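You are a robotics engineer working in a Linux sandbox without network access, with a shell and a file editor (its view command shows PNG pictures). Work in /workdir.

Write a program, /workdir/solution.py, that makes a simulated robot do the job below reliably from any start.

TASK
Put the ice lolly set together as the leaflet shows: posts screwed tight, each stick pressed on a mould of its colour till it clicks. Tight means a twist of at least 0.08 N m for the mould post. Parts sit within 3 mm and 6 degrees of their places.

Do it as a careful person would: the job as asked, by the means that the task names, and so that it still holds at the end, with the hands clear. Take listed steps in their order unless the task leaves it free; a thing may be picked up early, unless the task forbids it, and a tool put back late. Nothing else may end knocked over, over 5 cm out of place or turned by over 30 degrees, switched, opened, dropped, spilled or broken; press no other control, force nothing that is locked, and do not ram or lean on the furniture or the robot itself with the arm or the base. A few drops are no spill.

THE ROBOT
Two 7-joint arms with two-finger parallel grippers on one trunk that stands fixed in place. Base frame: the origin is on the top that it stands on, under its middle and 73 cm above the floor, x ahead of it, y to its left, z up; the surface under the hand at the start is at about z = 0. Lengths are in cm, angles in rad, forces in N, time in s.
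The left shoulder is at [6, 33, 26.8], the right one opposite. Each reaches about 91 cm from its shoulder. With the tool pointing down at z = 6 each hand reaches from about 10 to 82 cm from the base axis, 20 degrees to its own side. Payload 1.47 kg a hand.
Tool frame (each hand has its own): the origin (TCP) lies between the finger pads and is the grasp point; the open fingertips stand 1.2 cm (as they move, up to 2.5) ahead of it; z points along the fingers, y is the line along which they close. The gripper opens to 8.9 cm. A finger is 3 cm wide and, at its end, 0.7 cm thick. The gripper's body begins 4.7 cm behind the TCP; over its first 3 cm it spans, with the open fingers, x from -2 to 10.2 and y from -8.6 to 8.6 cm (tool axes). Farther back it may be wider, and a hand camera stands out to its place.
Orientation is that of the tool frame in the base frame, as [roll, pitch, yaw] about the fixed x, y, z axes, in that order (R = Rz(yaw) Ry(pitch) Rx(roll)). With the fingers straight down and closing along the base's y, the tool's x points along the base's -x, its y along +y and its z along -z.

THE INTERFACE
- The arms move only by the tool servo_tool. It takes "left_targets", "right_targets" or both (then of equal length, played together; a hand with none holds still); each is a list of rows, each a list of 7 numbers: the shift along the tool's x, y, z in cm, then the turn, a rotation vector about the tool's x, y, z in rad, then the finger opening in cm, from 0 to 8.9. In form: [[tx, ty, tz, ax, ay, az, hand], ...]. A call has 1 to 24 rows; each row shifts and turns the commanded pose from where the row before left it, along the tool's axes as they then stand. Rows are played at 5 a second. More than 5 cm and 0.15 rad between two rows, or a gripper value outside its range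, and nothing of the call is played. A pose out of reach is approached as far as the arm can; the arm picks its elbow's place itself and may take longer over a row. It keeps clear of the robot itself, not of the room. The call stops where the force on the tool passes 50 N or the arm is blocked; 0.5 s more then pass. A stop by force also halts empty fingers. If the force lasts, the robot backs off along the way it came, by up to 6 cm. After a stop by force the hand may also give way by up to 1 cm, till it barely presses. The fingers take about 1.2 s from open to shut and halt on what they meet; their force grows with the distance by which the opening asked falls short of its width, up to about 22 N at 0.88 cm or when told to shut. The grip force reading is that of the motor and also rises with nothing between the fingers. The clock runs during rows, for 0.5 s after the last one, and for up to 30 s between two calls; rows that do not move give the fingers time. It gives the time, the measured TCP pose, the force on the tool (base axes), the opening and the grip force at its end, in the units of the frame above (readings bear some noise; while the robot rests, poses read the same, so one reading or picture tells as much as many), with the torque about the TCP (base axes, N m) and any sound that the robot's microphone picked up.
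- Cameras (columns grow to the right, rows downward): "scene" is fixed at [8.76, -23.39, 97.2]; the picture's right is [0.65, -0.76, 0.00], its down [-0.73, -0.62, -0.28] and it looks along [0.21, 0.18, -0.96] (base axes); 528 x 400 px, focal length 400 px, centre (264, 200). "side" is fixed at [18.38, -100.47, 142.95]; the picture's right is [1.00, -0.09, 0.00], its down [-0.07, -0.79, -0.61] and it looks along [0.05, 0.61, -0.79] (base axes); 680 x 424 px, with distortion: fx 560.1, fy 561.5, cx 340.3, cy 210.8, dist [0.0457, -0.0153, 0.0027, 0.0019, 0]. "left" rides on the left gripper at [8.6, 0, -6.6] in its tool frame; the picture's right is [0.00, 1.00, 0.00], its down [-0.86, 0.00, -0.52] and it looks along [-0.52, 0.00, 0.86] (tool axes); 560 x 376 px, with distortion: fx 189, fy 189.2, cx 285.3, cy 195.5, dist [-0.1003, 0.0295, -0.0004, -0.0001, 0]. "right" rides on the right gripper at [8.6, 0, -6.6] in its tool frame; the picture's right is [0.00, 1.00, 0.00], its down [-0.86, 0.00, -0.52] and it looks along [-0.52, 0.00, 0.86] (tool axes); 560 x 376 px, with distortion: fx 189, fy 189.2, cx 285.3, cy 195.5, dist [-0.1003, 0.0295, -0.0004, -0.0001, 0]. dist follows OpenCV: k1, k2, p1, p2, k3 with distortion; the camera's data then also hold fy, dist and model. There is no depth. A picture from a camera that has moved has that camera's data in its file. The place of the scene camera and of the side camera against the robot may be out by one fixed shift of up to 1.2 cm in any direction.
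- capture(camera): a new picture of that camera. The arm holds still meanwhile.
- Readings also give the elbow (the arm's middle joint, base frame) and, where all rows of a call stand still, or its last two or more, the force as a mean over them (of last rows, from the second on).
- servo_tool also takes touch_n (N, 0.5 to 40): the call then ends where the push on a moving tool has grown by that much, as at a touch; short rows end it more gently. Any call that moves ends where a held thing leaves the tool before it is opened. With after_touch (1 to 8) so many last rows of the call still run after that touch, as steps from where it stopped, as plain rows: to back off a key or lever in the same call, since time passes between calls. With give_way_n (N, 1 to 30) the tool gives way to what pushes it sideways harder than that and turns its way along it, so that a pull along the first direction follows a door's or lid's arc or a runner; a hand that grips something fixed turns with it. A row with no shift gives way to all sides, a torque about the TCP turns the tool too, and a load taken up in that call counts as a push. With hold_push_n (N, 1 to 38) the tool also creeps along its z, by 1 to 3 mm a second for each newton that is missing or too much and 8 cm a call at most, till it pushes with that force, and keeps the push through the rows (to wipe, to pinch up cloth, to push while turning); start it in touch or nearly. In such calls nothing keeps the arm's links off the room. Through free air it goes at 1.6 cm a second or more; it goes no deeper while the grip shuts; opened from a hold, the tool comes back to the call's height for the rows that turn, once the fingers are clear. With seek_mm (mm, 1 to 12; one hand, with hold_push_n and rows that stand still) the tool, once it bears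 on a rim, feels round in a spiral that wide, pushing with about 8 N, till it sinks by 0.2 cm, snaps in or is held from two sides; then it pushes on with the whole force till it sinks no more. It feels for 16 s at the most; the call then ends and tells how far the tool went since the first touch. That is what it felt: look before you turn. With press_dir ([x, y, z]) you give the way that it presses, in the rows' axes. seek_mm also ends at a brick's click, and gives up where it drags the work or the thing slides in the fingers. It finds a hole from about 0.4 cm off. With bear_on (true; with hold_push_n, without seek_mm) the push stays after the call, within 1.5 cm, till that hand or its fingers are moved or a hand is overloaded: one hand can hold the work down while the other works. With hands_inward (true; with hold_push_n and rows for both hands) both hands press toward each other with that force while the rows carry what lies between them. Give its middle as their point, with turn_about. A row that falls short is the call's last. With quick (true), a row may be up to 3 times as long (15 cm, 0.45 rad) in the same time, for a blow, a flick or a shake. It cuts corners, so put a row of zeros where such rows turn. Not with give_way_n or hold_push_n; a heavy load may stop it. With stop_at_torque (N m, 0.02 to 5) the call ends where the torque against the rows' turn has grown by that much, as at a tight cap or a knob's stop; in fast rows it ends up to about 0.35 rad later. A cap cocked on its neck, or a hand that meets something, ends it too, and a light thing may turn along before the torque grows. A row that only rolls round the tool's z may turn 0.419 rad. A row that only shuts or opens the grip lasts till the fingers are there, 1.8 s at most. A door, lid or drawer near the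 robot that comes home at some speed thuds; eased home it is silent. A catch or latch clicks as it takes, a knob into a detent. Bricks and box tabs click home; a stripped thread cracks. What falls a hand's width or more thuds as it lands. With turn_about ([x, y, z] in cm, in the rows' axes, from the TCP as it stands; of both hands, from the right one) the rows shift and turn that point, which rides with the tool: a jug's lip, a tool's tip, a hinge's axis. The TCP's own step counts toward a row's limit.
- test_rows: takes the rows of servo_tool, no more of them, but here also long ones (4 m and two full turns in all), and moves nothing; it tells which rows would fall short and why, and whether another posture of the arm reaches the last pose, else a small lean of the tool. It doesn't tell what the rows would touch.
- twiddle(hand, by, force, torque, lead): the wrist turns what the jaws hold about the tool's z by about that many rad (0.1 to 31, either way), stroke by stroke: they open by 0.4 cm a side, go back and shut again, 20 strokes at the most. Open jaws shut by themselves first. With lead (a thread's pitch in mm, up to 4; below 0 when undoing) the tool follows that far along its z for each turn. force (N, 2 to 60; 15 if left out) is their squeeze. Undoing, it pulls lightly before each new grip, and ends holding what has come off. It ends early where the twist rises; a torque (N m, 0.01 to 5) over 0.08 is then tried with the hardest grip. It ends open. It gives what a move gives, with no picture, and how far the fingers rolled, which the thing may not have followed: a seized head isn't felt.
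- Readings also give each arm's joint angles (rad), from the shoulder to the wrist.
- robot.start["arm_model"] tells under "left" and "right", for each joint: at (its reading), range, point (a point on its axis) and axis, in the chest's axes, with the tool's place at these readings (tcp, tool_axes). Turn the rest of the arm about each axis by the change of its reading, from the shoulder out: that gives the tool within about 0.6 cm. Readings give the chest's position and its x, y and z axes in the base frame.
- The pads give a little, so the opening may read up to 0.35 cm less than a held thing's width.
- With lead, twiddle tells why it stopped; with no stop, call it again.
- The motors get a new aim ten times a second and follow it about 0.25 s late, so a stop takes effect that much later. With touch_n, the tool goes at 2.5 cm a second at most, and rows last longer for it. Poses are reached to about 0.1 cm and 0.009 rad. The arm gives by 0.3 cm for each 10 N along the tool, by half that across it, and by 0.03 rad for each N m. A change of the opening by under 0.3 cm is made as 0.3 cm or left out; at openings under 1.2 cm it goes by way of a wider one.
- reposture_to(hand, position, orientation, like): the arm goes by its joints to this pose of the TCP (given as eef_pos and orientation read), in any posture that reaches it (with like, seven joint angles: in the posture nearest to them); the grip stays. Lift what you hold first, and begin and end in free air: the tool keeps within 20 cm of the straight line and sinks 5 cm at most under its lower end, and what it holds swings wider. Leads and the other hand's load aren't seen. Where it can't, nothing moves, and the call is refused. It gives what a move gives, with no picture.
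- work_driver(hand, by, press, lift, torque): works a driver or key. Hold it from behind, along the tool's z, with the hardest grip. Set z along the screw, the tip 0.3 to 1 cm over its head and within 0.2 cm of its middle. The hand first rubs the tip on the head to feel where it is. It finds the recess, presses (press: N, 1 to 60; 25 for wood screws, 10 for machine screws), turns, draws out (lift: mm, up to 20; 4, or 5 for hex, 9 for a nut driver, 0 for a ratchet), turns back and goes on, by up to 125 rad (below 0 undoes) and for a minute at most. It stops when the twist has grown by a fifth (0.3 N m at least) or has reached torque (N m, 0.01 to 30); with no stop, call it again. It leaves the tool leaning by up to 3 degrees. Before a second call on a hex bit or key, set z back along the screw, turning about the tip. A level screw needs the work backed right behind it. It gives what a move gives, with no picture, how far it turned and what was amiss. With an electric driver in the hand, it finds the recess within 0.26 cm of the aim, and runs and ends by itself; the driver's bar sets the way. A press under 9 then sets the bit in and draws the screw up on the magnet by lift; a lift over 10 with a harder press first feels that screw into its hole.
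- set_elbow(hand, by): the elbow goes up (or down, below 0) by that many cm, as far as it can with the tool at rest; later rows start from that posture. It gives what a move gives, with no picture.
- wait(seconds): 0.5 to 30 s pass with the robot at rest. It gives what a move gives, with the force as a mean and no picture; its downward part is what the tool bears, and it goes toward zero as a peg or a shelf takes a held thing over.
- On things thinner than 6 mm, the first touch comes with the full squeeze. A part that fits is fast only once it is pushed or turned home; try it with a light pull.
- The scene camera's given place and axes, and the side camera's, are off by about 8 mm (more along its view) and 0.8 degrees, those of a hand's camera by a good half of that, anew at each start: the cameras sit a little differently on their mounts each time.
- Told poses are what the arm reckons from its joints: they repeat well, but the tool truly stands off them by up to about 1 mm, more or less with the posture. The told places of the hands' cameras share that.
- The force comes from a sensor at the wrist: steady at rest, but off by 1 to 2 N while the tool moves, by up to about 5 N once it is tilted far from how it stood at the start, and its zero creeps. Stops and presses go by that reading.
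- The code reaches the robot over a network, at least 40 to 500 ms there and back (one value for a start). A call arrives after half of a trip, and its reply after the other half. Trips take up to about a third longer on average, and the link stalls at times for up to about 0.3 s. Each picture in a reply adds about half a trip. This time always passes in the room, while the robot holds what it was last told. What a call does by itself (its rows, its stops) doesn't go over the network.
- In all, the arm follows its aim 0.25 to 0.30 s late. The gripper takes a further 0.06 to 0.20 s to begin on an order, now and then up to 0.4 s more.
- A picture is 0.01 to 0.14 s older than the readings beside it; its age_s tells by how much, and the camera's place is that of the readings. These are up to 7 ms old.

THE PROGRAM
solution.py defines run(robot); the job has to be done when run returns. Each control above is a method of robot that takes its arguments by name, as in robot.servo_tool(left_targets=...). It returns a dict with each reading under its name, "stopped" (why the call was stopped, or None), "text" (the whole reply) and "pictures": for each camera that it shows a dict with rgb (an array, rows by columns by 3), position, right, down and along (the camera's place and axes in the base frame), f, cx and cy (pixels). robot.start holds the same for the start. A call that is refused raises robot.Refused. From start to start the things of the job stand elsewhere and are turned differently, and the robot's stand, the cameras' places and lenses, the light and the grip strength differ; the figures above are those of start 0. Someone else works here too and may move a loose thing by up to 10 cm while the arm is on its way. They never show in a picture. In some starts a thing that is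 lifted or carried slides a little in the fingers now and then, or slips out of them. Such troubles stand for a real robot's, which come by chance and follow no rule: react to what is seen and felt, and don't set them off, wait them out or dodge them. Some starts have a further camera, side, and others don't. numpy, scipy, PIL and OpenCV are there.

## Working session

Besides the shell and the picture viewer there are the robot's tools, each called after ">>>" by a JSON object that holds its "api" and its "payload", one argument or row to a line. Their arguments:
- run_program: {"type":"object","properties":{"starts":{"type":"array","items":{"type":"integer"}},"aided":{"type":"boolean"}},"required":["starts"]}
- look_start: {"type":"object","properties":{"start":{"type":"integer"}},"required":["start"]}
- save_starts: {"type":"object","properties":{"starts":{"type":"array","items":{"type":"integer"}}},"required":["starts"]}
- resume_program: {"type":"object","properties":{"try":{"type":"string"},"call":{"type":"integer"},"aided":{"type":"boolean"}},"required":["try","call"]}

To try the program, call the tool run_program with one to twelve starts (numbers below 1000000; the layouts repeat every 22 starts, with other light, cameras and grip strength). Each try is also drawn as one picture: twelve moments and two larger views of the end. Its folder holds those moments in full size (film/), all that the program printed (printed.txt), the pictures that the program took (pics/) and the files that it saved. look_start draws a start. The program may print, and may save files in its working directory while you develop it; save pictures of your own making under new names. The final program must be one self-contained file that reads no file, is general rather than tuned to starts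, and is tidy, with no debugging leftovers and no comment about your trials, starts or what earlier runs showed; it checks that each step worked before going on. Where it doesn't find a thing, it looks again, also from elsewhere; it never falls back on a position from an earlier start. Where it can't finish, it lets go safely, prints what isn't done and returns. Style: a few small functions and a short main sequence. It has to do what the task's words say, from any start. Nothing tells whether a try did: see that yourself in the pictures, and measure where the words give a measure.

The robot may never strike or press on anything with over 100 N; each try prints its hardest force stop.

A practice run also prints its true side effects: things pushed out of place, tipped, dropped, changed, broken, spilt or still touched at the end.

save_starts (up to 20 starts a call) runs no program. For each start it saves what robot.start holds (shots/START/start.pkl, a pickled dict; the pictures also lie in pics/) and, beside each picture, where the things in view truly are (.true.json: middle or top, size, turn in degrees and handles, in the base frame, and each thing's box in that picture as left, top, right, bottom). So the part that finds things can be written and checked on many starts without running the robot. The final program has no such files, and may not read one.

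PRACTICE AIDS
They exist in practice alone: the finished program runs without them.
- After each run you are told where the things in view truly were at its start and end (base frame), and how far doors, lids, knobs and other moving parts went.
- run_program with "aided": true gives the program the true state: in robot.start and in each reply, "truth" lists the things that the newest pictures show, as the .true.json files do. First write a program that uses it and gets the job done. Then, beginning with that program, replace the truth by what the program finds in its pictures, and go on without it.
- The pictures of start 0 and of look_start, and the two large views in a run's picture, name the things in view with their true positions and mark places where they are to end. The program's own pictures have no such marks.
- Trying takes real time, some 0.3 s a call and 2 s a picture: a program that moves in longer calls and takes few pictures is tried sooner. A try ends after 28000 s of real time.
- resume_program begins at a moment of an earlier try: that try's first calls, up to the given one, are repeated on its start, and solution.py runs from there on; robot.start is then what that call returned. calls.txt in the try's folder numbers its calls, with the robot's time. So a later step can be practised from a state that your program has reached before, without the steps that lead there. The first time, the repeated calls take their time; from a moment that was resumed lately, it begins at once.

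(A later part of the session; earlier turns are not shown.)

```bash
cd /workdir && cat solution.py | sed -n 1,420p
```

```text
"""Puts the ice lolly set together: posts, deck, moulds, sticks.

Lengths are in cm, angles in rad, forces in N. A pose is a 4 x 4 matrix in the robot's base frame.
A part's own frame has its origin under its middle, x along its length and z up.
"""
import functools
import itertools
from collections import namedtuple

import cv2
import numpy as np
from numpy.linalg import inv, norm
from scipy.spatial.transform import Rotation

# ------------------------------------------------------------------------------------ the set

# Each part is a few convex pieces, each piece a stack of rounded rectangles:
# (height, half length, half width, corner radius).
SHAPES = {
    'base': [[(0, 11.4, 5.55, 1.0), (1.0, 11.57, 5.8, 1.15)]],
    'post': [[(0, .95, .95, .94), (6.2, .95, .95, .94)], [(6.2, .48, .48, .47), (7.4, .35, .35, .34)]],
    'deck': [[(0, 11.4, 5.5, .05), (.4, 11.4, 5.5, .05)]],
    'mould': [[(0, 1.55, .7, .65), (6.0, 1.92, 1.1, 1.0)], [(6.0, 2.33, 1.3, 1.22), (6.3, 2.33, 1.3, 1.22)],
              [(6.3, 2.0, 1.1, .98), (8.4, 2.03, 1.12, .98)]],
    'stick': [[(0, .57, .15, .05), (5.6, .57, .15, .05)], [(5.65, 2.45, 1.33, 1.25), (6.05, 2.5, 1.38, 1.28)],
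              [(6.05, .78, .39, .2), (10.2, .78, .39, .2)]],
}
# How a part is gripped: how far down it the fingertips reach, its width across and its width along.
GRIPS = {'post': (4.0, 1.9, 1.9), 'deck': (-1.0, 2.9, None), 'mould': (6.55, 2.3, 4.05), 'stick': (6.35, .8, 1.6)}
SEAT_HEIGHTS = {'post': 0.8, 'deck': 7.0, 'mould': 1.4, 'stick': 4.2}
STUD_X, THREAD_PITCH, THREAD_ANGLE = 9.9, 0.2, 18.7
# The leaflet's view from above, with x pointing to the robot's left.
SLOTS = [(colour, x, y) for colour, x in (('orange', 5.6), ('yellow', 0), ('purple', -5.6)) for y in (2.6, -2.6)]

# ------------------------------------------------------------------------------------ geometry

UP = np.array([0., 0., 1.])
DOWNWARD = np.diag([1., -1., -1., 1.])
Box = namedtuple('Box', 'pose halves rounding owner', defaults=(0, None))


class Trouble(Exception):
    """A step did not work."""


def pose(position=(0, 0, 0), turn=(0, 0, 0)):
    matrix = np.eye(4)
    matrix[:3, :3] = cv2.Rodrigues(np.array(turn, float))[0]
    matrix[:3, 3] = position
    return matrix


def upright(position, yaw):
    return pose(position, (0, 0, yaw))


def tool_pose(position, heading, lean=(0, 0, 0)):
    """Fingers down, the camera to the side of heading, the whole then tipped by lean."""
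    return pose(position, lean) @ upright((0, 0, 0), heading) @ DOWNWARD


def raised(matrix, height):
    return pose((0, 0, height)) @ matrix


def apply(matrix, points):
    return np.asarray(points) @ matrix[:3, :3].T + matrix[:3, 3]


def yaw_of(matrix):
    return np.arctan2(matrix[1, 0], matrix[0, 0])


def wrap(angle):
    return (angle + np.pi) % (2 * np.pi) - np.pi


def drift(before, after):
    """How far a part has gone between two poses, a turn of 0.15 rad counting as 1 cm."""
    step = inv(before) @ after
    return norm(step[:3, 3]) + Rotation.from_matrix(step[:3, :3]).magnitude() / 0.15


def ring(height, half_length, half_width, radius, per_corner=5):
    angles = np.concatenate([np.linspace(0, np.pi / 2, per_corner) + k * np.pi / 2 for k in range(4)])
    corners = np.repeat([[1, 1], [-1, 1], [-1, -1], [1, -1]], per_corner, axis=0)
    flat = corners * [half_length - radius, half_width - radius] + radius * np.c_[np.cos(angles), np.sin(angles)]
    return np.c_[flat, np.full(len(flat), height)]


PIECES = {kind: [np.vstack([ring(*r) for r in piece]) for piece in shape] for kind, shape in SHAPES.items()}
# What is outlined in a picture: convex bodies (1) and holes (-1).
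OUTLINES = {kind: [(piece, 1) for piece in pieces] for kind, pieces in PIECES.items()}
OUTLINES['deck'] = [(ring(.4, 11.4, 5.5, .02), 1)] + [(ring(.4, 2.05, 1.15, 1) + [x, y, 0], -1) for _, x, y in SLOTS]
OUTLINES['deck'] += [(ring(.4, .54, .54, .53) + [x, 0, 0], -1) for x in (STUD_X, -STUD_X)]


class Part:
    def __init__(self, kind, colour, where=None, rack=0.0):
        self.kind, self.colour, self.pose = kind, colour, where
        self.rack = rack                # the top of the rack that it was found in
        self.placed = kind == 'base'

    def __str__(self):
        return f'{self.colour} {self.kind}'

    @property
    def position(self):
        return self.pose[:3, 3]

    @property
    def middle(self):
        return apply(self.pose, (0, 0, SHAPES[self.kind][-1][-1][0] / 2))

    @property
    def stands(self):
        """Whether it is upright; of the deck, whether it is borne clear of the table."""
        return self.points()[:, 2].min() > 1.7 if self.kind == 'deck' else self.pose[2, 2] > 0.99

    def points(self):
        return apply(self.pose, np.vstack(PIECES[self.kind]))

    def boxes(self):
        spans = [(piece.min(0), piece.max(0)) for piece in PIECES[self.kind]]
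        return [Box(self.pose @ pose((low + high) / 2), (high - low) / 2, 0, self) for low, high in spans]


# ------------------------------------------------------------------------------------ the arms

WRIST = 24.7        # from the wrist's axis to the TCP


def tip_reach(opening):
    """How far the fingertips stand ahead of the TCP; they swing forward as they close."""
    return np.sqrt(5.5 ** 2 - (opening / 2 - 0.9) ** 2) - 3.0


def hand_balls(opening):
    """The gripper as balls (x, y, z, radius) in the tool frame; the bulky parts have some room to spare."""
    tip, gap = tip_reach(opening), opening / 2
    finger = [(x, gap + .35, tip - .35, .35) for x in (-1.15, 0, 1.15)]
    finger += [(x, gap + .65, tip - back, .7) for x in (-.8, .8) for back in (1.6, 3, 4.2)]
    finger += [(0, gap + 1.8, tip - 5.6, 1.3), (0, 4.8 + opening / 3, -4.2 - opening / 4, 1.4),
               (0, 2.7, -5.8, 3.1), (0, 2, -9.5, 3.7), (-4.2, 1, -8.9, 2.3), (-4.2, 1, -10.2, 2.3)]
    middle = [(0, 0, -back, 5.0) for back in (14, 19, 25)] + [(8.9, 0, -7.2, 2.7), (5.5, 0, -10, 1.4)]
    return np.vstack([finger, np.array(finger) * [1, -1, 1, 1], middle])


class Arm:
    """One arm. It keeps count of the commanded pose, aim, since all rows are steps from that."""

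    def __init__(self, robot, side):
        self.robot, self.side, self.sign = robot, side, 1 if side == 'left' else -1
        self.shoulder = np.array([6, 33 * self.sign, 26.8])
        self.mount, self.white = np.zeros(6), np.full(3, 150, np.float32)
        self.load = self.held = self.source = None      # the part in the fingers, how it sits there, where it lay
        self.grasp = self.clicks = 0                    # the width of that part; how many clicks were heard
        self.read(robot.start)
        self.aim, self.opening = self.pose, min(self.width, 8.9)

    def read(self, reply):
        def value(name):
            return reply[f'{self.side}_{name}']
        self.pose = pose(value('eef_pos'), Rotation.from_euler('xyz', value('orientation')).as_rotvec())
        self.width, self.joints = value('grip_width'), value('joint angles')
        self.push, self.stopped, self.text = value('wrist_force')[2], reply['stopped'], reply['text']
        self.clicks += 'snap' in self.text

    @property
    def holds(self):
        return self.load is not None and abs(self.width - self.grasp) < 0.4

    def wrist(self, where):
        return where[:3, 3] - WRIST * where[:3, 2] - self.shoulder

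    def fold(self, where):
        """How far the wrist is from the ring about the shoulder that the folded arm comes to."""
        wrist = self.wrist(where)
        return np.hypot(max(norm(wrist[:2]) - 7.6, 0), wrist[2])

    def polar(self, where):
        """Radius, azimuth and height about the shoulder, the wrist's roll and the tool's lean."""
        axis = np.cross(where[:3, 2], UP)
        lean = axis * np.arctan2(norm(axis), -where[2, 2]) / max(norm(axis), 1e-9)
        (x, y, _), wrist = where[:3, 3] - self.shoulder, self.wrist(where)
        azimuth, plane = np.arctan2(y, x), np.arctan2(wrist[1], wrist[0])
        roll = wrap(yaw_of(pose(turn=-lean) @ where) - plane) + wrap(plane - azimuth)
        return np.array([np.hypot(x, y), azimuth, where[2, 3], roll, lean[0], lean[1]])

    def from_polar(self, radius, azimuth, height, roll=0, lean_x=0, lean_y=0):
        x, y = self.shoulder[:2] + radius * np.array([np.cos(azimuth), np.sin(azimuth)])
        return tool_pose((x, y, height), azimuth + roll, (lean_x, lean_y, 0))

    def parking(self):
        return self.from_polar(38, 0.95 * self.sign, 36, np.clip(self.polar(self.aim)[3], -1.6, 1.6))

    @property
    def parked(self):
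        return norm((self.parking() - self.aim)[:3, 3]) < 5

    def route(self, stops, pace=4.0):
        """Poses a row apart: round the shoulder, the wrist turning the way that its last joint allows."""
        here, poses = self.polar(self.aim), []
        here[3] += 2 * np.pi * np.round((self.sign * (self.joints[4] + self.joints[6]) - here[3]) / (2 * np.pi))
        for stop in stops:
            step = self.polar(stop) - here
            if abs(here[3] + step[3]) > 2.75:
                step[3] = wrap(step[3])
            length = norm([step[0], step[1] * max(here[0], here[0] + step[0]), step[2]])
            count = int(max(length / pace, (abs(step[1] + step[3]) + norm(step[4:])) / 0.14)) + 1
            poses += [self.from_polar(*(here + step * (k + 1) / count)) for k in range(count)] + [stop]
            here = here + step
        return poses

    def rows(self, poses):
        steps = [inv(a) @ b for a, b in zip([self.aim] + poses, poses)]
        return [[*map(float, step[:3, 3]), *map(float, Rotation.from_matrix(step[:3, :3]).as_rotvec()),
                 float(self.opening)] for step in steps]

    def can_follow(self, stops):
        poses = self.route(stops)
        rows = self.rows(poses[::-(len(poses) // 24 + 1)][::-1])
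        return 'fall short' not in self.robot.test_rows(**{self.side + '_targets': rows})['text']

    def servo(self, poses, **options):
        self.read(self.robot.servo_tool(**{self.side + '_targets': self.rows(poses)}, **options))
        halted = self.stopped or 'out of reach' in self.text
        self.aim = self.pose if halted or 'hold_push_n' in options else poses[-1]
        if self.load and not self.holds:
            raise Trouble(f'the {self.load} has slipped')
        return halted

    def play(self, poses, **options):
        """Runs through the poses and tells whether it ended early: by a stop that the options ask for, or the reach."""
        for first in range(0, len(poses), 24):
            if self.servo(poses[first:first + 24], **options):
                if self.stopped and not (options and ' asked' in self.stopped):
                    raise Trouble(f'the {self.side} arm was halted: {self.stopped}')
                return True
        return False

    def move(self, *stops, slack=0.6):
        for stop in stops:
            if self.play(self.route([stop])):
                self.shift_elbow(-5 if self.joints[3] > 3 else 20)      # a folded arm gets nearer with its elbow out
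                self.play(self.route([stop]))
            miss = self.pose[:3, 3] - stop[:3, 3]
            if norm(miss) > slack:
                self.aim = self.pose
                raise Trouble(f'the {self.side} arm fell short by {norm(miss):.1f} cm')
        self.aim = pose(0.3 * (self.pose - self.aim)[:3, 3]) @ self.aim

    def lower(self, depth, touch, step=0.5):
        """Goes straight down by depth, and tells whether it ended sooner, as at a push of touch newtons."""
        count = int(depth / step) + 1
        return self.play([raised(self.aim, -depth * (k + 1) / count) for k in range(count)], touch_n=touch)

    def seek(self, width_mm):
        """Feels round for the hole whose rim the part in the fingers bears on."""
        self.servo([self.aim] * 4, hold_push_n=12, seek_mm=width_mm, press_dir=(-self.aim[2, :3]).tolist())

    def grip(self, opening):
        self.opening = opening
        self.play([self.aim])

    def shift_elbow(self, by):
        self.read(self.robot.set_elbow(hand=self.side, by=by))
        self.aim = self.pose

    def settle(self, where):
        """Goes by the joints to this pose, in an ordinary elbow-up posture."""
        _, azimuth, _, roll, _, _ = self.polar(where)
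        like = [-self.sign * azimuth, -0.3, 0, 2.0, 0, 1.3, self.sign * roll]
        self.read(self.robot.reposture_to(
            hand=self.side, position=where[:3, 3].tolist(), like=[float(q) for q in like],
            orientation=Rotation.from_matrix(where[:3, :3]).as_euler('xyz').tolist()))
        self.aim = self.pose

    def balls(self, where=None, opening=None):
        balls = hand_balls(self.opening if opening is None else opening)
        return np.c_[apply(self.aim if where is None else where, balls[:, :3]), balls[:, 3]]


# ------------------------------------------------------------------------------------ seeing

GRID = np.stack(np.meshgrid(np.arange(-12, 70, 0.5), np.arange(-95, 65, 0.5), indexing='ij'), -1)
SPHERE = np.array([p / norm(p) for p in itertools.product((-1, 0, 1), repeat=3) if any(p)])
# How far a fit may shift and turn a part (x, y, z, roll, pitch, yaw).
RESTING = np.array([2, 2, .02, .001, .001, .3])
ROUND = np.array([2, 2, .02, .001, .001, .001])
LOOSE = np.array([1, 1, .4, .1, .1, .3])


def ramp(value, low, high):
    return np.clip((value - low) / (high - low), 0, 1)


def likeness(rgb, colour):
    """How much each pixel looks like the colour, from 0 to 1; in rgb the deck's white is 1."""
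    red, green, blue = rgb.transpose(2, 0, 1)
    total = red + green + blue + 0.1
    rosy, warm = (red - green) / total, ((red + green) / 2 - blue) / total
    if colour == 'white':
        return 1.5 * np.minimum(rgb.min(2), 1.1)
    if colour == 'grey':
        return ramp(np.hypot(rosy, warm), 0.08, 0.03) * ramp(green - red, 0.09, 0.035) * ramp(total, 0.7, 1.1)
    if colour == 'blue':
        return ramp(-warm, 0.03, 0.13) * ramp(rosy, 0.02, -0.02)
    if colour == 'orange':
        return ramp(rosy - 0.55 * warm, 0, 0.08) * ramp(warm - 0.1 * rosy, 0, 0.06)
    if colour == 'yellow':
        return ramp(warm - 2.2 * rosy, 0, 0.14) * ramp(warm, 0.03, 0.13)
    return ramp(rosy, 0.01, 0.09) * ramp(0.8 * rosy - warm, -0.02, 0.08)


def sample(image, pixels):
    columns, rows = pixels.astype(np.float32).transpose(2, 0, 1)
    return cv2.remap(image, columns, rows, cv2.INTER_LINEAR)


class View:
    """A picture from a hand's camera. The arm keeps what is learnt of that camera's mount and colour cast."""

    def __init__(self, arm, picture, hands):
        axes = Rotation.from_matrix(np.transpose([picture['right'], picture['down'], picture['along']]))
        self.arm, self.picture, self.room, self.carried = arm, picture, None, arm.load.boxes() if arm.load else []
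        self.told = pose(picture['position'], axes.as_rotvec())
        self.rgb, self.maps = cv2.GaussianBlur(picture['rgb'].astype(np.float32), (0, 0), 0.7), {}
        self.light = np.log(self.rgb.sum(2) + 30)
        self.clear = np.zeros_like(self.light)
        self.clear[4:-4, 4:-4] = 1
        for ball in hands:
            surface = ball[:3] + (ball[3] + 0.15) * SPHERE
            surface = surface[apply(inv(self.eye), surface)[:, 2] > 0.5]
            if len(surface) > 13:
                cv2.fillConvexPoly(self.clear, cv2.convexHull(self.project(surface).astype(np.int32)), 0)

    @property
    def eye(self):
        return self.told @ pose(self.arm.mount[:3], self.arm.mount[3:])

    def project(self, points):
        local, lens = apply(inv(self.eye), points), self.picture
        x, y = np.clip(local[:, :2] / np.maximum(local[:, 2:], 0.01), -3, 3).T
        (k1, k2, p1, p2, k3), r2 = lens['dist'], x * x + y * y
        gain = 1 + r2 * (k1 + r2 * (k2 + r2 * k3)) + 2 * (p1 * y + p2 * x)
        bent = np.c_[x * gain + p2 * r2, y * gain + p1 * r2]
        return bent * (lens['f'], lens['fy']) + (lens['cx'] - 0.5, lens['cy'] - 0.5)

    def map(self, colour):
        key = (colour, *self.arm.white)
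        if key not in self.maps:
            self.maps[key] = likeness(self.rgb / self.arm.white, colour).astype(np.float32)
        return self.maps[key]

    def fall(self, colour, inner, outer):
        """How much more the inner pixels look like the colour than the outer ones."""
        fall = sample(self.map(colour), inner) - sample(self.map(colour), outer)
        if colour == 'grey':            # in glare a post differs from the table in brightness alone
            fall += np.minimum(2 * abs(sample(self.light, inner) - sample(self.light, outer)), 0.5)
        return fall

    def shows(self, pixels):
        return sample(self.clear, pixels[None])[0] > 0.99

    def outline(self, part):
        """The visible points of the part's outline (in its own frame), their pixels and outward normals."""
        points, ahead, signs, owners, sides = [], [], [], [], []
        for index, (corners, sign) in enumerate(OUTLINES[part.kind]):
            pixels = self.project(apply(part.pose, corners))
            loop = cv2.convexHull(pixels.astype(np.float32), returnPoints=False)[:, 0]
            loop = np.r_[loop, loop[0]]
            steps = np.diff(pixels[loop], axis=0)
            length = np.r_[0, np.cumsum(norm(steps, axis=1))]
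            marks = np.linspace(0, length[-1], int(np.clip(length[-1] / 2.5, 8, 250)), endpoint=False)
            for store, at in ((points, marks), (ahead, marks + 0.2)):
                store.append(np.transpose([np.interp(at, length, axis) for axis in corners[loop].T]))
            signs, owners = signs + [sign] * len(marks), owners + [index] * len(marks)
            sides.append((pixels[loop[:-1]], steps[:, ::-1] * [1, -1] / (norm(steps, axis=1)[:, None] + 1e-9)))
        points = np.vstack(points)
        world = apply(part.pose, points)
        pixels = self.project(world)
        along = self.project(apply(part.pose, np.vstack(ahead))) - pixels
        normals = along[:, ::-1] * [1, -1] * (signs / (norm(along, axis=1) + 1e-9))[:, None]
        keep = self.shows(pixels) & self.shows(pixels + 2 * normals) & (norm(along, axis=1) > 0)
        keep &= (world[:, 2] > part.rack) | (part.rack == 0)
        if part.kind == 'deck':         # edges whose wall is in view are unsharp
            keep &= ((self.project(world - 0.4 * part.pose[:3, 2]) - pixels) * normals).sum(1) < 0.4
        else:
            for index, (starts, outward) in enumerate(sides):
                keep &= np.equal(owners, index) | ((pixels @ outward.T - (starts * outward).sum(1)).max(1) > 0.5)
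        keep[keep] = ~self.room.hides(self.eye[:3, 3], world[keep], part)
        return points[keep], pixels[keep], normals[keep]

    def edges(self, part, reach):
        """Outline points, their normals, and the pixels up to reach away where the part's colour ends."""
        points, pixels, normals = self.outline(part)
        if not len(points):
            return points, normals, pixels
        steps, outward = np.arange(-reach - 0.5, reach + 0.6, 0.5), normals[:, None]
        line = pixels[:, None] + steps[:, None] * outward
        fall = sum(self.fall(part.colour, line - by * outward, line + by * outward) for by in (0.5, 1))
        best = np.argmax((fall * np.exp(-0.35 * (steps / reach) ** 2))[:, 1:-1], axis=1) + 1
        before, peak, after = (fall[np.arange(len(fall)), best + k] for k in (-1, 0, 1))
        offset = steps[best] + np.clip(0.25 * (before - after) / np.minimum(before + after - 2 * peak, -1e-6), -.5, .5)
        found = peak > 0.15
        return points[found], normals[found], (pixels + offset[:, None] * normals)[found]


def match(parts, views, share=1.0):
    """How sharply the parts' colours end along their outlines, or the faintest share of them: near 0 if not there."""
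    falls = [np.zeros(15)]
    for view, part in itertools.product(views, parts):
        _, pixels, normals = view.outline(part)
        if len(pixels):
            falls.append(view.fall(part.colour, pixels[None] - 1.8 * normals, pixels[None] + 1.8 * normals)[0])
    falls = np.sort(np.concatenate(falls))
    return falls[:int(share * len(falls))].mean()
```

View /workdir/runs/072_start220/film.png

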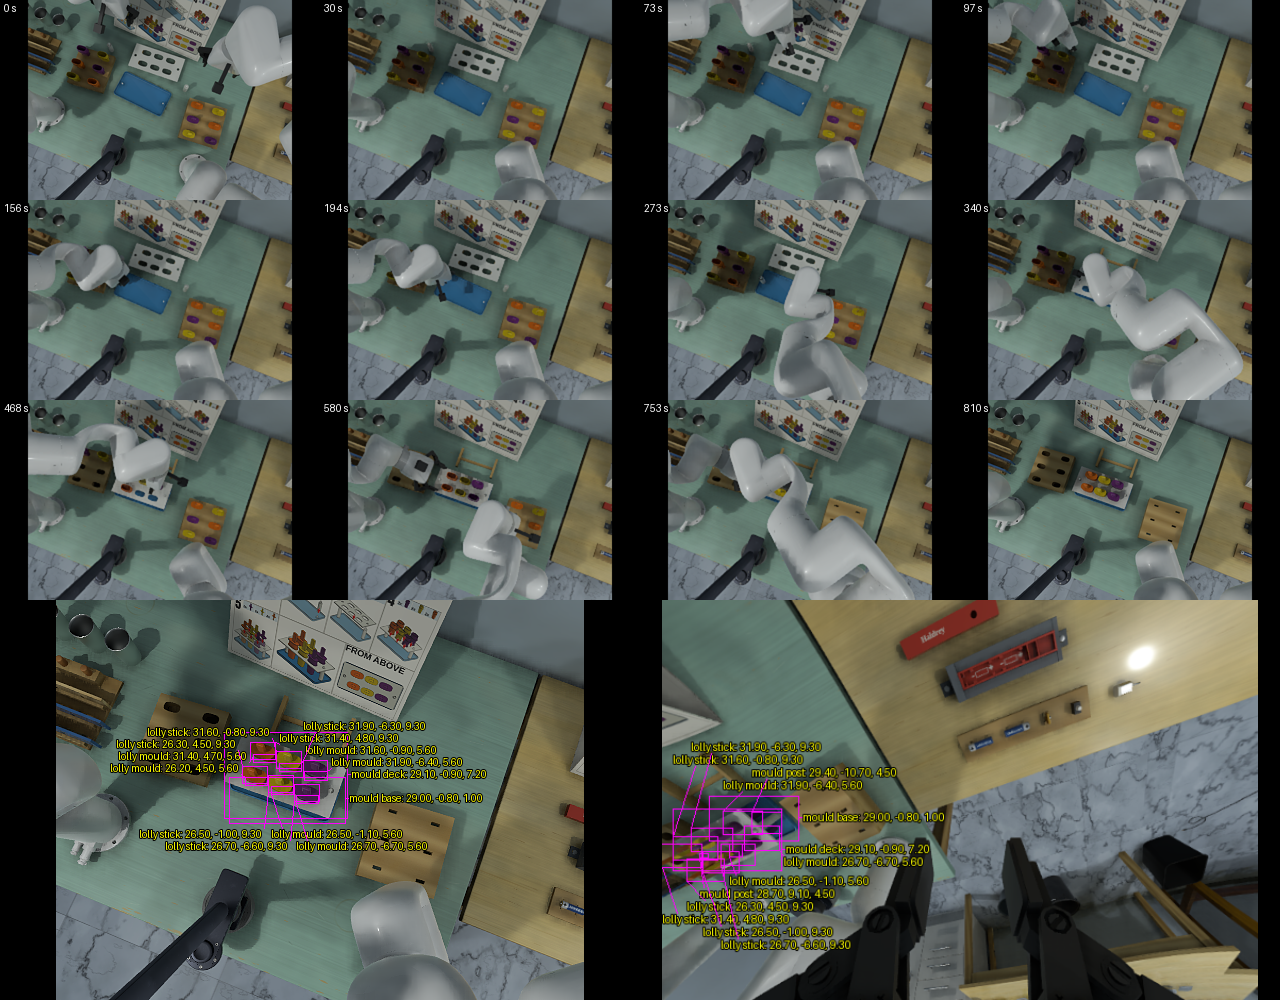

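>>> {"api": "run_program", "payload": {
  "starts": [221,222,223,224,225,226],
  "aided": false
}}

```text
start 221: the program ran to its end; ended at 682 s after 454 calls; force stops 0; side effects: none; picture: runs/073_start221/film.png
truly, at the start (base frame, cm): mould base middle [29.6, -0.7, 1.0], turned -88.0 degrees; mould deck middle [43.0, -1.0, 2.2], turned -90.0 degrees; lolly mould middle [15.8, 18.5, 4.8], turned -93.0 degrees; lolly mould middle [22.3, 27.2, 4.8], turned -93.0 degrees; lolly mould middle [16.3, 27.5, 4.8], turned -93.0 degrees; lolly mould middle [27.8, 17.8, 4.8], turned -93.0 degrees; lolly mould middle [28.3, 26.8, 4.8], turned -93.0 degrees; lolly mould middle [21.8, 18.2, 4.8], turned -93.0 degrees; mould post middle [34.7, 25.7, 3.7], turned 90.0 degrees; mould post middle [43.7, -19.3, 3.7], turned 122.0 degrees; lolly stick middle [30.3, -18.5, 5.9], turned -71.0 degrees; lolly stick middle [27.6, -29.0, 5.9], turned -71.0 degrees; lolly stick middle [33.2, -27.0, 5.9], turned -71.0 degrees; lolly stick middle [18.9, -22.5, 5.9], turned -71.0 degrees; lolly stick middle [21.9, -31.0, 5.9], turned -71.0 degrees; lolly stick middle [24.6, -20.5, 5.9], turned -71.0 degrees
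truly, at the end (base frame, cm): mould base middle [30.4, -1.0, 1.0], turned -80.0 degrees; mould deck middle [30.4, -1.1, 7.2], turned -80.0 degrees; lolly mould middle [26.8, 4.0, 5.6], turned -81.0 degrees; lolly mould middle [32.0, 4.9, 5.6], turned -80.0 degrees; lolly mould middle [32.9, -0.6, 5.6], turned -81.0 degrees; lolly mould middle [27.8, -1.6, 5.6], turned -80.0 degrees; lolly mould middle [28.8, -7.0, 5.6], turned -80.0 degrees; lolly mould middle [33.9, -6.2, 5.6], turned -80.0 degrees; mould post middle [28.7, 8.8, 4.5], turned 70.0 degrees; mould post middle [32.1, -10.7, 4.5], turned 119.0 degrees; lolly stick middle [26.8, 4.1, 9.3], turned -81.0 degrees; lolly stick middle [32.0, 5.0, 9.3], turned -80.0 degrees; lolly stick middle [27.8, -1.4, 9.3], turned -80.0 degrees; lolly stick middle [32.9, -0.6, 9.3], turned -81.0 degrees; lolly stick middle [33.9, -6.1, 9.3], turned -80.0 degrees; lolly stick middle [28.8, -7.1, 9.3], turned -80.0 degrees

start 222: the program ran to its end; ended at 739 s after 444 calls; force stops 0; side effects: none; picture: runs/073_start222/film.png
truly, at the start (base frame, cm): mould base middle [22.7, -0.8, 1.0], turned -87.0 degrees; mould deck middle [39.0, -1.4, 2.2], turned -102.0 degrees; lolly mould middle [24.0, 23.2, 4.8], turned -97.0 degrees; lolly mould middle [31.0, 31.4, 4.8], turned -97.0 degrees; lolly mould middle [25.0, 32.2, 4.8], turned -97.0 degrees; lolly mould middle [35.9, 21.8, 4.8], turned -97.0 degrees; lolly mould middle [37.0, 30.7, 4.8], turned -97.0 degrees; lolly mould middle [29.9, 22.5, 4.8], turned -97.0 degrees; mould post middle [42.2, 15.1, 3.7], turned 124.0 degrees; mould post middle [47.3, -19.0, 3.7], turned 70.0 degrees; lolly stick middle [34.5, -22.0, 5.9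], turned -103.0 degrees; lolly stick middle [26.6, -29.3, 5.9], turned -103.0 degrees; lolly stick middle [32.4, -30.7, 5.9], turned -103.0 degrees; lolly stick middle [22.9, -19.2, 5.9], turned -103.0 degrees; lolly stick middle [20.8, -27.9, 5.9], turned -103.0 degrees; lolly stick middle [28.7, -20.6, 5.9], turned -103.0 degrees
truly, at the end (base frame, cm): mould base middle [26.6, -0.9, 1.0], turned -100.0 degrees; mould deck middle [26.6, -1.0, 7.2], turned -100.0 degrees; lolly mould middle [30.0, 4.0, 5.6], turned -100.0 degrees; lolly mould middle [24.8, 4.9, 5.6], turned -100.0 degrees; lolly mould middle [29.1, -1.5, 5.6], turned -100.0 degrees; lolly mould middle [23.9, -0.6, 5.6], turned -100.0 degrees; lolly mould middle [23.0, -6.1, 5.6], turned -100.0 degrees; lolly mould middle [28.3, -6.8, 5.6], turned -100.0 degrees; mould post middle [28.3, 8.9, 4.5], turned 86.0 degrees; mould post middle [24.9, -10.7, 4.5], turned 88.0 degrees; lolly stick middle [24.9, 5.0, 9.3], turned -99.0 degrees; lolly stick middle [30.0, 4.1, 9.3], turned -100.0 degrees; lolly stick middle [23.9, -0.6, 9.3], turned -100.0 degrees; lolly stick middle [29.1, -1.6, 9.3], turned -100.0 degrees; lolly stick middle [28.3, -6.9, 9.3], turned -99.0 degrees; lolly stick middle [23.0, -6.1, 9.3], turned -99.0 degrees

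start 223: the program ran to its end; ended at 798 s after 448 calls; force stops 0; side effects: none; picture: runs/073_start223/film.png
truly, at the start (base frame, cm): mould base middle [24.0, -10.3, 1.0], turned -87.0 degrees; mould deck middle [42.4, -12.9, 2.2], turned -92.0 degrees; lolly mould middle [19.6, 8.9, 4.8], turned -59.0 degrees; lolly mould middle [20.0, 19.7, 4.8], turned -59.0 degrees; lolly mould middle [14.9, 16.6, 4.8], turned -59.0 degrees; lolly mould middle [29.8, 15.2, 4.8], turned -59.0 degrees; lolly mould middle [25.1, 22.8, 4.8], turned -59.0 degrees; lolly mould middle [24.7, 12.0, 4.8], turned -59.0 degrees; mould post middle [38.6, 4.9, 3.7], turned 64.0 degrees; mould post middle [42.5, -34.4, 3.7], turned 69.0 degrees; lolly stick middle [32.6, -31.7, 5.9], turned -70.0 degrees; lolly stick middle [30.1, -42.2, 5.9], turned -70.0 degrees; lolly stick middle [35.7, -40.2, 5.9], turned -70.0 degrees; lolly stick middle [21.3, -35.9, 5.9], turned -70.0 degrees; lolly stick middle [24.5, -44.3, 5.9], turned -70.0 degrees; lolly stick middle [27.0, -33.8, 5.9], turned -70.0 degrees
truly, at the end (base frame, cm): mould base middle [25.2, -10.3, 1.0], turned -82.0 degrees; mould deck middle [25.2, -10.3, 7.2], turned -82.0 degrees; lolly mould middle [26.9, -4.4, 5.6], turned -81.0 degrees; lolly mould middle [21.8, -5.1, 5.6], turned -82.0 degrees; lolly mould middle [27.7, -9.9, 5.6], turned -80.0 degrees; lolly mould middle [22.5, -10.8, 5.6], turned -82.0 degrees; lolly mould middle [28.6, -15.6, 5.6], turned -81.0 degrees; lolly mould middle [23.4, -16.4, 5.6], turned -82.0 degrees; mould post middle [23.8, -0.5, 4.5], turned 41.0 degrees; mould post middle [26.6, -20.1, 4.5], turned 125.0 degrees; lolly stick middle [21.8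, -5.0, 9.3], turned -82.0 degrees; lolly stick middle [26.9, -4.5, 9.3], turned -81.0 degrees; lolly stick middle [22.5, -10.7, 9.3], turned -82.0 degrees; lolly stick middle [27.7, -10.0, 9.3], turned -80.0 degrees; lolly stick middle [23.4, -16.3, 9.3], turned -82.0 degrees; lolly stick middle [28.6, -15.6, 9.3], turned -82.0 degrees

start 224: the program ran to its end; ended at 731 s after 489 calls; force stops 0; side effects: none; picture: runs/073_start224/film.png
truly, at the start (base frame, cm): mould base middle [25.9, -5.5, 1.0], turned -104.0 degrees; mould deck middle [43.0, -1.0, 2.2], turned -90.0 degrees; lolly mould middle [25.1, 16.6, 4.8], turned -84.0 degrees; lolly mould middle [30.0, 26.2, 4.8], turned -84.0 degrees; lolly mould middle [24.1, 25.6, 4.8], turned -84.0 degrees; lolly mould middle [37.0, 17.9, 4.8], turned -84.0 degrees; lolly mould middle [36.0, 26.9, 4.8], turned -84.0 degrees; lolly mould middle [31.0, 17.3, 4.8], turned -84.0 degrees; mould post middle [43.7, 21.1, 3.7], turned 54.0 degrees; mould post middle [40.8, -22.8, 3.7], turned 115.0 degrees; lolly stick middle [32.9, -25.7, 5.9], turned -90.0 degrees; lolly stick middle [27.0, -34.7, 5.9], turned -90.0 degrees; lolly stick middle [33.0, -34.7, 5.9], turned -90.0 degrees; lolly stick middle [20.9, -25.8, 5.9], turned -90.0 degrees; lolly stick middle [21.0, -34.8, 5.9], turned -90.0 degrees; lolly stick middle [26.9, -25.7, 5.9], turned -90.0 degrees
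truly, at the end (base frame, cm): mould base middle [27.5, -6.2, 1.0], turned -101.0 degrees; mould deck middle [27.5, -6.3, 7.2], turned -101.0 degrees; lolly mould middle [26.0, -0.2, 5.6], turned -99.0 degrees; lolly mould middle [31.0, -1.3, 5.6], turned -101.0 degrees; lolly mould middle [30.0, -6.8, 5.6], turned -100.0 degrees; lolly mould middle [24.8, -5.8, 5.6], turned -101.0 degrees; lolly mould middle [23.7, -11.3, 5.6], turned -101.0 degrees; lolly mould middle [28.8, -12.3, 5.6], turned -101.0 degrees; mould post middle [29.3, 3.5, 4.5], turned 34.0 degrees; mould post middle [25.6, -15.9, 4.5], turned 161.0 degrees; lolly stick middle [26.0, -0.2, 9.3], turned -100.0 degrees; lolly stick middle [31.0, -1.2, 9.3], turned -101.0 degrees; lolly stick middle [30.0, -6.7, 9.3], turned -100.0 degrees; lolly stick middle [24.8, -5.7, 9.3], turned 79.0 degrees; lolly stick middle [28.9, -12.2, 9.3], turned -101.0 degrees; lolly stick middle [23.7, -11.4, 9.3], turned -101.0 degrees

start 225: the program ran to its end; ended at 722 s after 455 calls; force stops 0; side effects: none; picture: runs/073_start225/film.png
truly, at the start (base frame, cm): mould base middle [26.5, -20.7, 1.0], turned -94.0 degrees; mould deck middle [41.3, -19.6, 2.2], turned -91.0 degrees; lolly mould middle [19.0, -2.9, 4.8], turned -60.0 degrees; lolly mould middle [19.7, 7.9, 4.8], turned -60.0 degrees; lolly mould middle [14.5, 4.8, 4.8], turned -60.0 degrees; lolly mould middle [29.4, 3.2, 4.8], turned -60.0 degrees; lolly mould middle [24.8, 10.9, 4.8], turned -60.0 degrees; lolly mould middle [24.2, 0.1, 4.8], turned -60.0 degrees; mould post middle [45.4, -4.1, 3.7], turned 61.0 degrees; mould post middle [38.8, -45.8, 3.7], turned 58.0 degrees; lolly stick middle [28.6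, -41.6, 5.9], turned -86.0 degrees; lolly stick middle [23.2, -51.0, 5.9], turned -86.0 degrees; lolly stick middle [29.2, -50.6, 5.9], turned -86.0 degrees; lolly stick middle [16.6, -42.5, 5.9], turned -86.0 degrees; lolly stick middle [17.3, -51.4, 5.9], turned -86.0 degrees; lolly stick middle [22.6, -42.0, 5.9], turned -86.0 degrees
truly, at the end (base frame, cm): mould base middle [28.1, -20.3, 1.0], turned -88.0 degrees; mould deck middle [28.0, -20.4, 7.2], turned -88.0 degrees; lolly mould middle [25.3, -15.0, 5.6], turned -88.0 degrees; lolly mould middle [30.5, -14.6, 5.6], turned -88.0 degrees; lolly mould middle [25.3, -20.5, 5.6], turned -88.0 degrees; lolly mould middle [30.7, -20.3, 5.6], turned -88.0 degrees; lolly mould middle [25.7, -26.1, 5.6], turned -88.0 degrees; lolly mould middle [30.9, -26.0, 5.6], turned -88.0 degrees; mould post middle [27.7, -10.4, 4.5], turned 48.0 degrees; mould post middle [28.4, -30.2, 4.5], turned 62.0 degrees; lolly stick middle [30.5, -14.7, 9.3], turned -88.0 degrees; lolly stick middle [25.3, -14.9, 9.3], turned -89.0 degrees; lolly stick middle [25.4, -20.6, 9.3], turned -88.0 degrees; lolly stick middle [30.7, -20.4, 9.3], turned -89.0 degrees; lolly stick middle [25.7, -26.0, 9.3], turned -88.0 degrees; lolly stick middle [30.9, -26.1, 9.3], turned -89.0 degrees

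start 226: the program ran to its end; ended at 634 s after 433 calls; force stops 0; side effects: none; picture: runs/073_start226/film.png
truly, at the start (base frame, cm): mould base middle [29.4, -23.4, 1.0], turned -90.0 degrees; mould deck middle [44.4, -22.8, 2.2], turned -94.0 degrees; lolly mould middle [24.0, -0.3, 4.8], turned -79.0 degrees; lolly mould middle [28.2, 9.7, 4.8], turned -79.0 degrees; lolly mould middle [22.3, 8.5, 4.8], turned -79.0 degrees; lolly mould middle [35.8, 2.0, 4.8], turned -79.0 degrees; lolly mould middle [34.1, 10.8, 4.8], turned -79.0 degrees; lolly mould middle [29.9, 0.8, 4.8], turned -79.0 degrees; mould post middle [48.9, -3.5, 3.7], turned 81.0 degrees; mould post middle [46.3, -39.3, 3.7], turned 93.0 degrees; lolly stick middle [25.8, -41.0, 5.9], turned -63.0 degrees; lolly stick middle [24.5, -51.7, 5.9], turned -63.0 degrees; lolly stick middle [29.9, -49.0, 5.9], turned -63.0 degrees; lolly stick middle [15.1, -46.4, 5.9], turned -63.0 degrees; lolly stick middle [19.2, -54.4, 5.9], turned -63.0 degrees; lolly stick middle [20.5, -43.7, 5.9], turned -63.0 degrees
truly, at the end (base frame, cm): mould base middle [30.3, -23.0, 1.0], turned -85.0 degrees; mould deck middle [30.2, -23.0, 7.2], turned -85.0 degrees; lolly mould middle [32.3, -17.2, 5.6], turned -86.0 degrees; lolly mould middle [27.1, -17.8, 5.6], turned -85.0 degrees; lolly mould middle [27.5, -23.2, 5.6], turned -85.0 degrees; lolly mould middle [32.8, -22.8, 5.6], turned -87.0 degrees; lolly mould middle [28.2, -28.9, 5.6], turned -85.0 degrees; lolly mould middle [33.3, -28.4, 5.6], turned -84.0 degrees; mould post middle [29.3, -13.1, 4.5], turned 111.0 degrees; mould post middle [31.2, -32.8, 4.5], turned 132.0 degrees; lolly stick middle [32.3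, -17.2, 9.3], turned -85.0 degrees; lolly stick middle [27.1, -17.7, 9.3], turned -85.0 degrees; lolly stick middle [27.6, -23.1, 9.3], turned -85.0 degrees; lolly stick middle [32.8, -22.7, 9.3], turned -86.0 degrees; lolly stick middle [28.2, -28.9, 9.3], turned -85.0 degrees; lolly stick middle [33.3, -28.3, 9.3], turned -86.0 degrees
```

```bash
cd /workdir && for d in runs/072* runs/073*; do echo "== $d: printed $(wc -c < $d/printed.txt) bytes; snaps $(grep -c snap $d/calls.txt)"; cat $d/printed.txt; done; ls runs/073_start224/film | head -20; head -5 runs/073_start224/calls.txt | cut -c1-250
```

```text
== runs/072_start220: printed 0 bytes; snaps 0
== runs/073_start221: printed 0 bytes; snaps 0
== runs/073_start222: printed 0 bytes; snaps 0
== runs/073_start223: printed 0 bytes; snaps 0
== runs/073_start224: printed 0 bytes; snaps 0
== runs/073_start225: printed 0 bytes; snaps 0
== runs/073_start226: printed 0 bytes; snaps 0
00_0s.png
01_26s.png
02_62s.png
03_85s.png
04_122s.png
05_155s.png
06_231s.png
07_287s.png
08_417s.png
09_522s.png
10_684s.png
11_731s.png
1 1.6 s wait
2 6.0 s servo_tool
3 8.2 s reposture_to
4 9.7 s wait
5 14.2 s servo_tool
```

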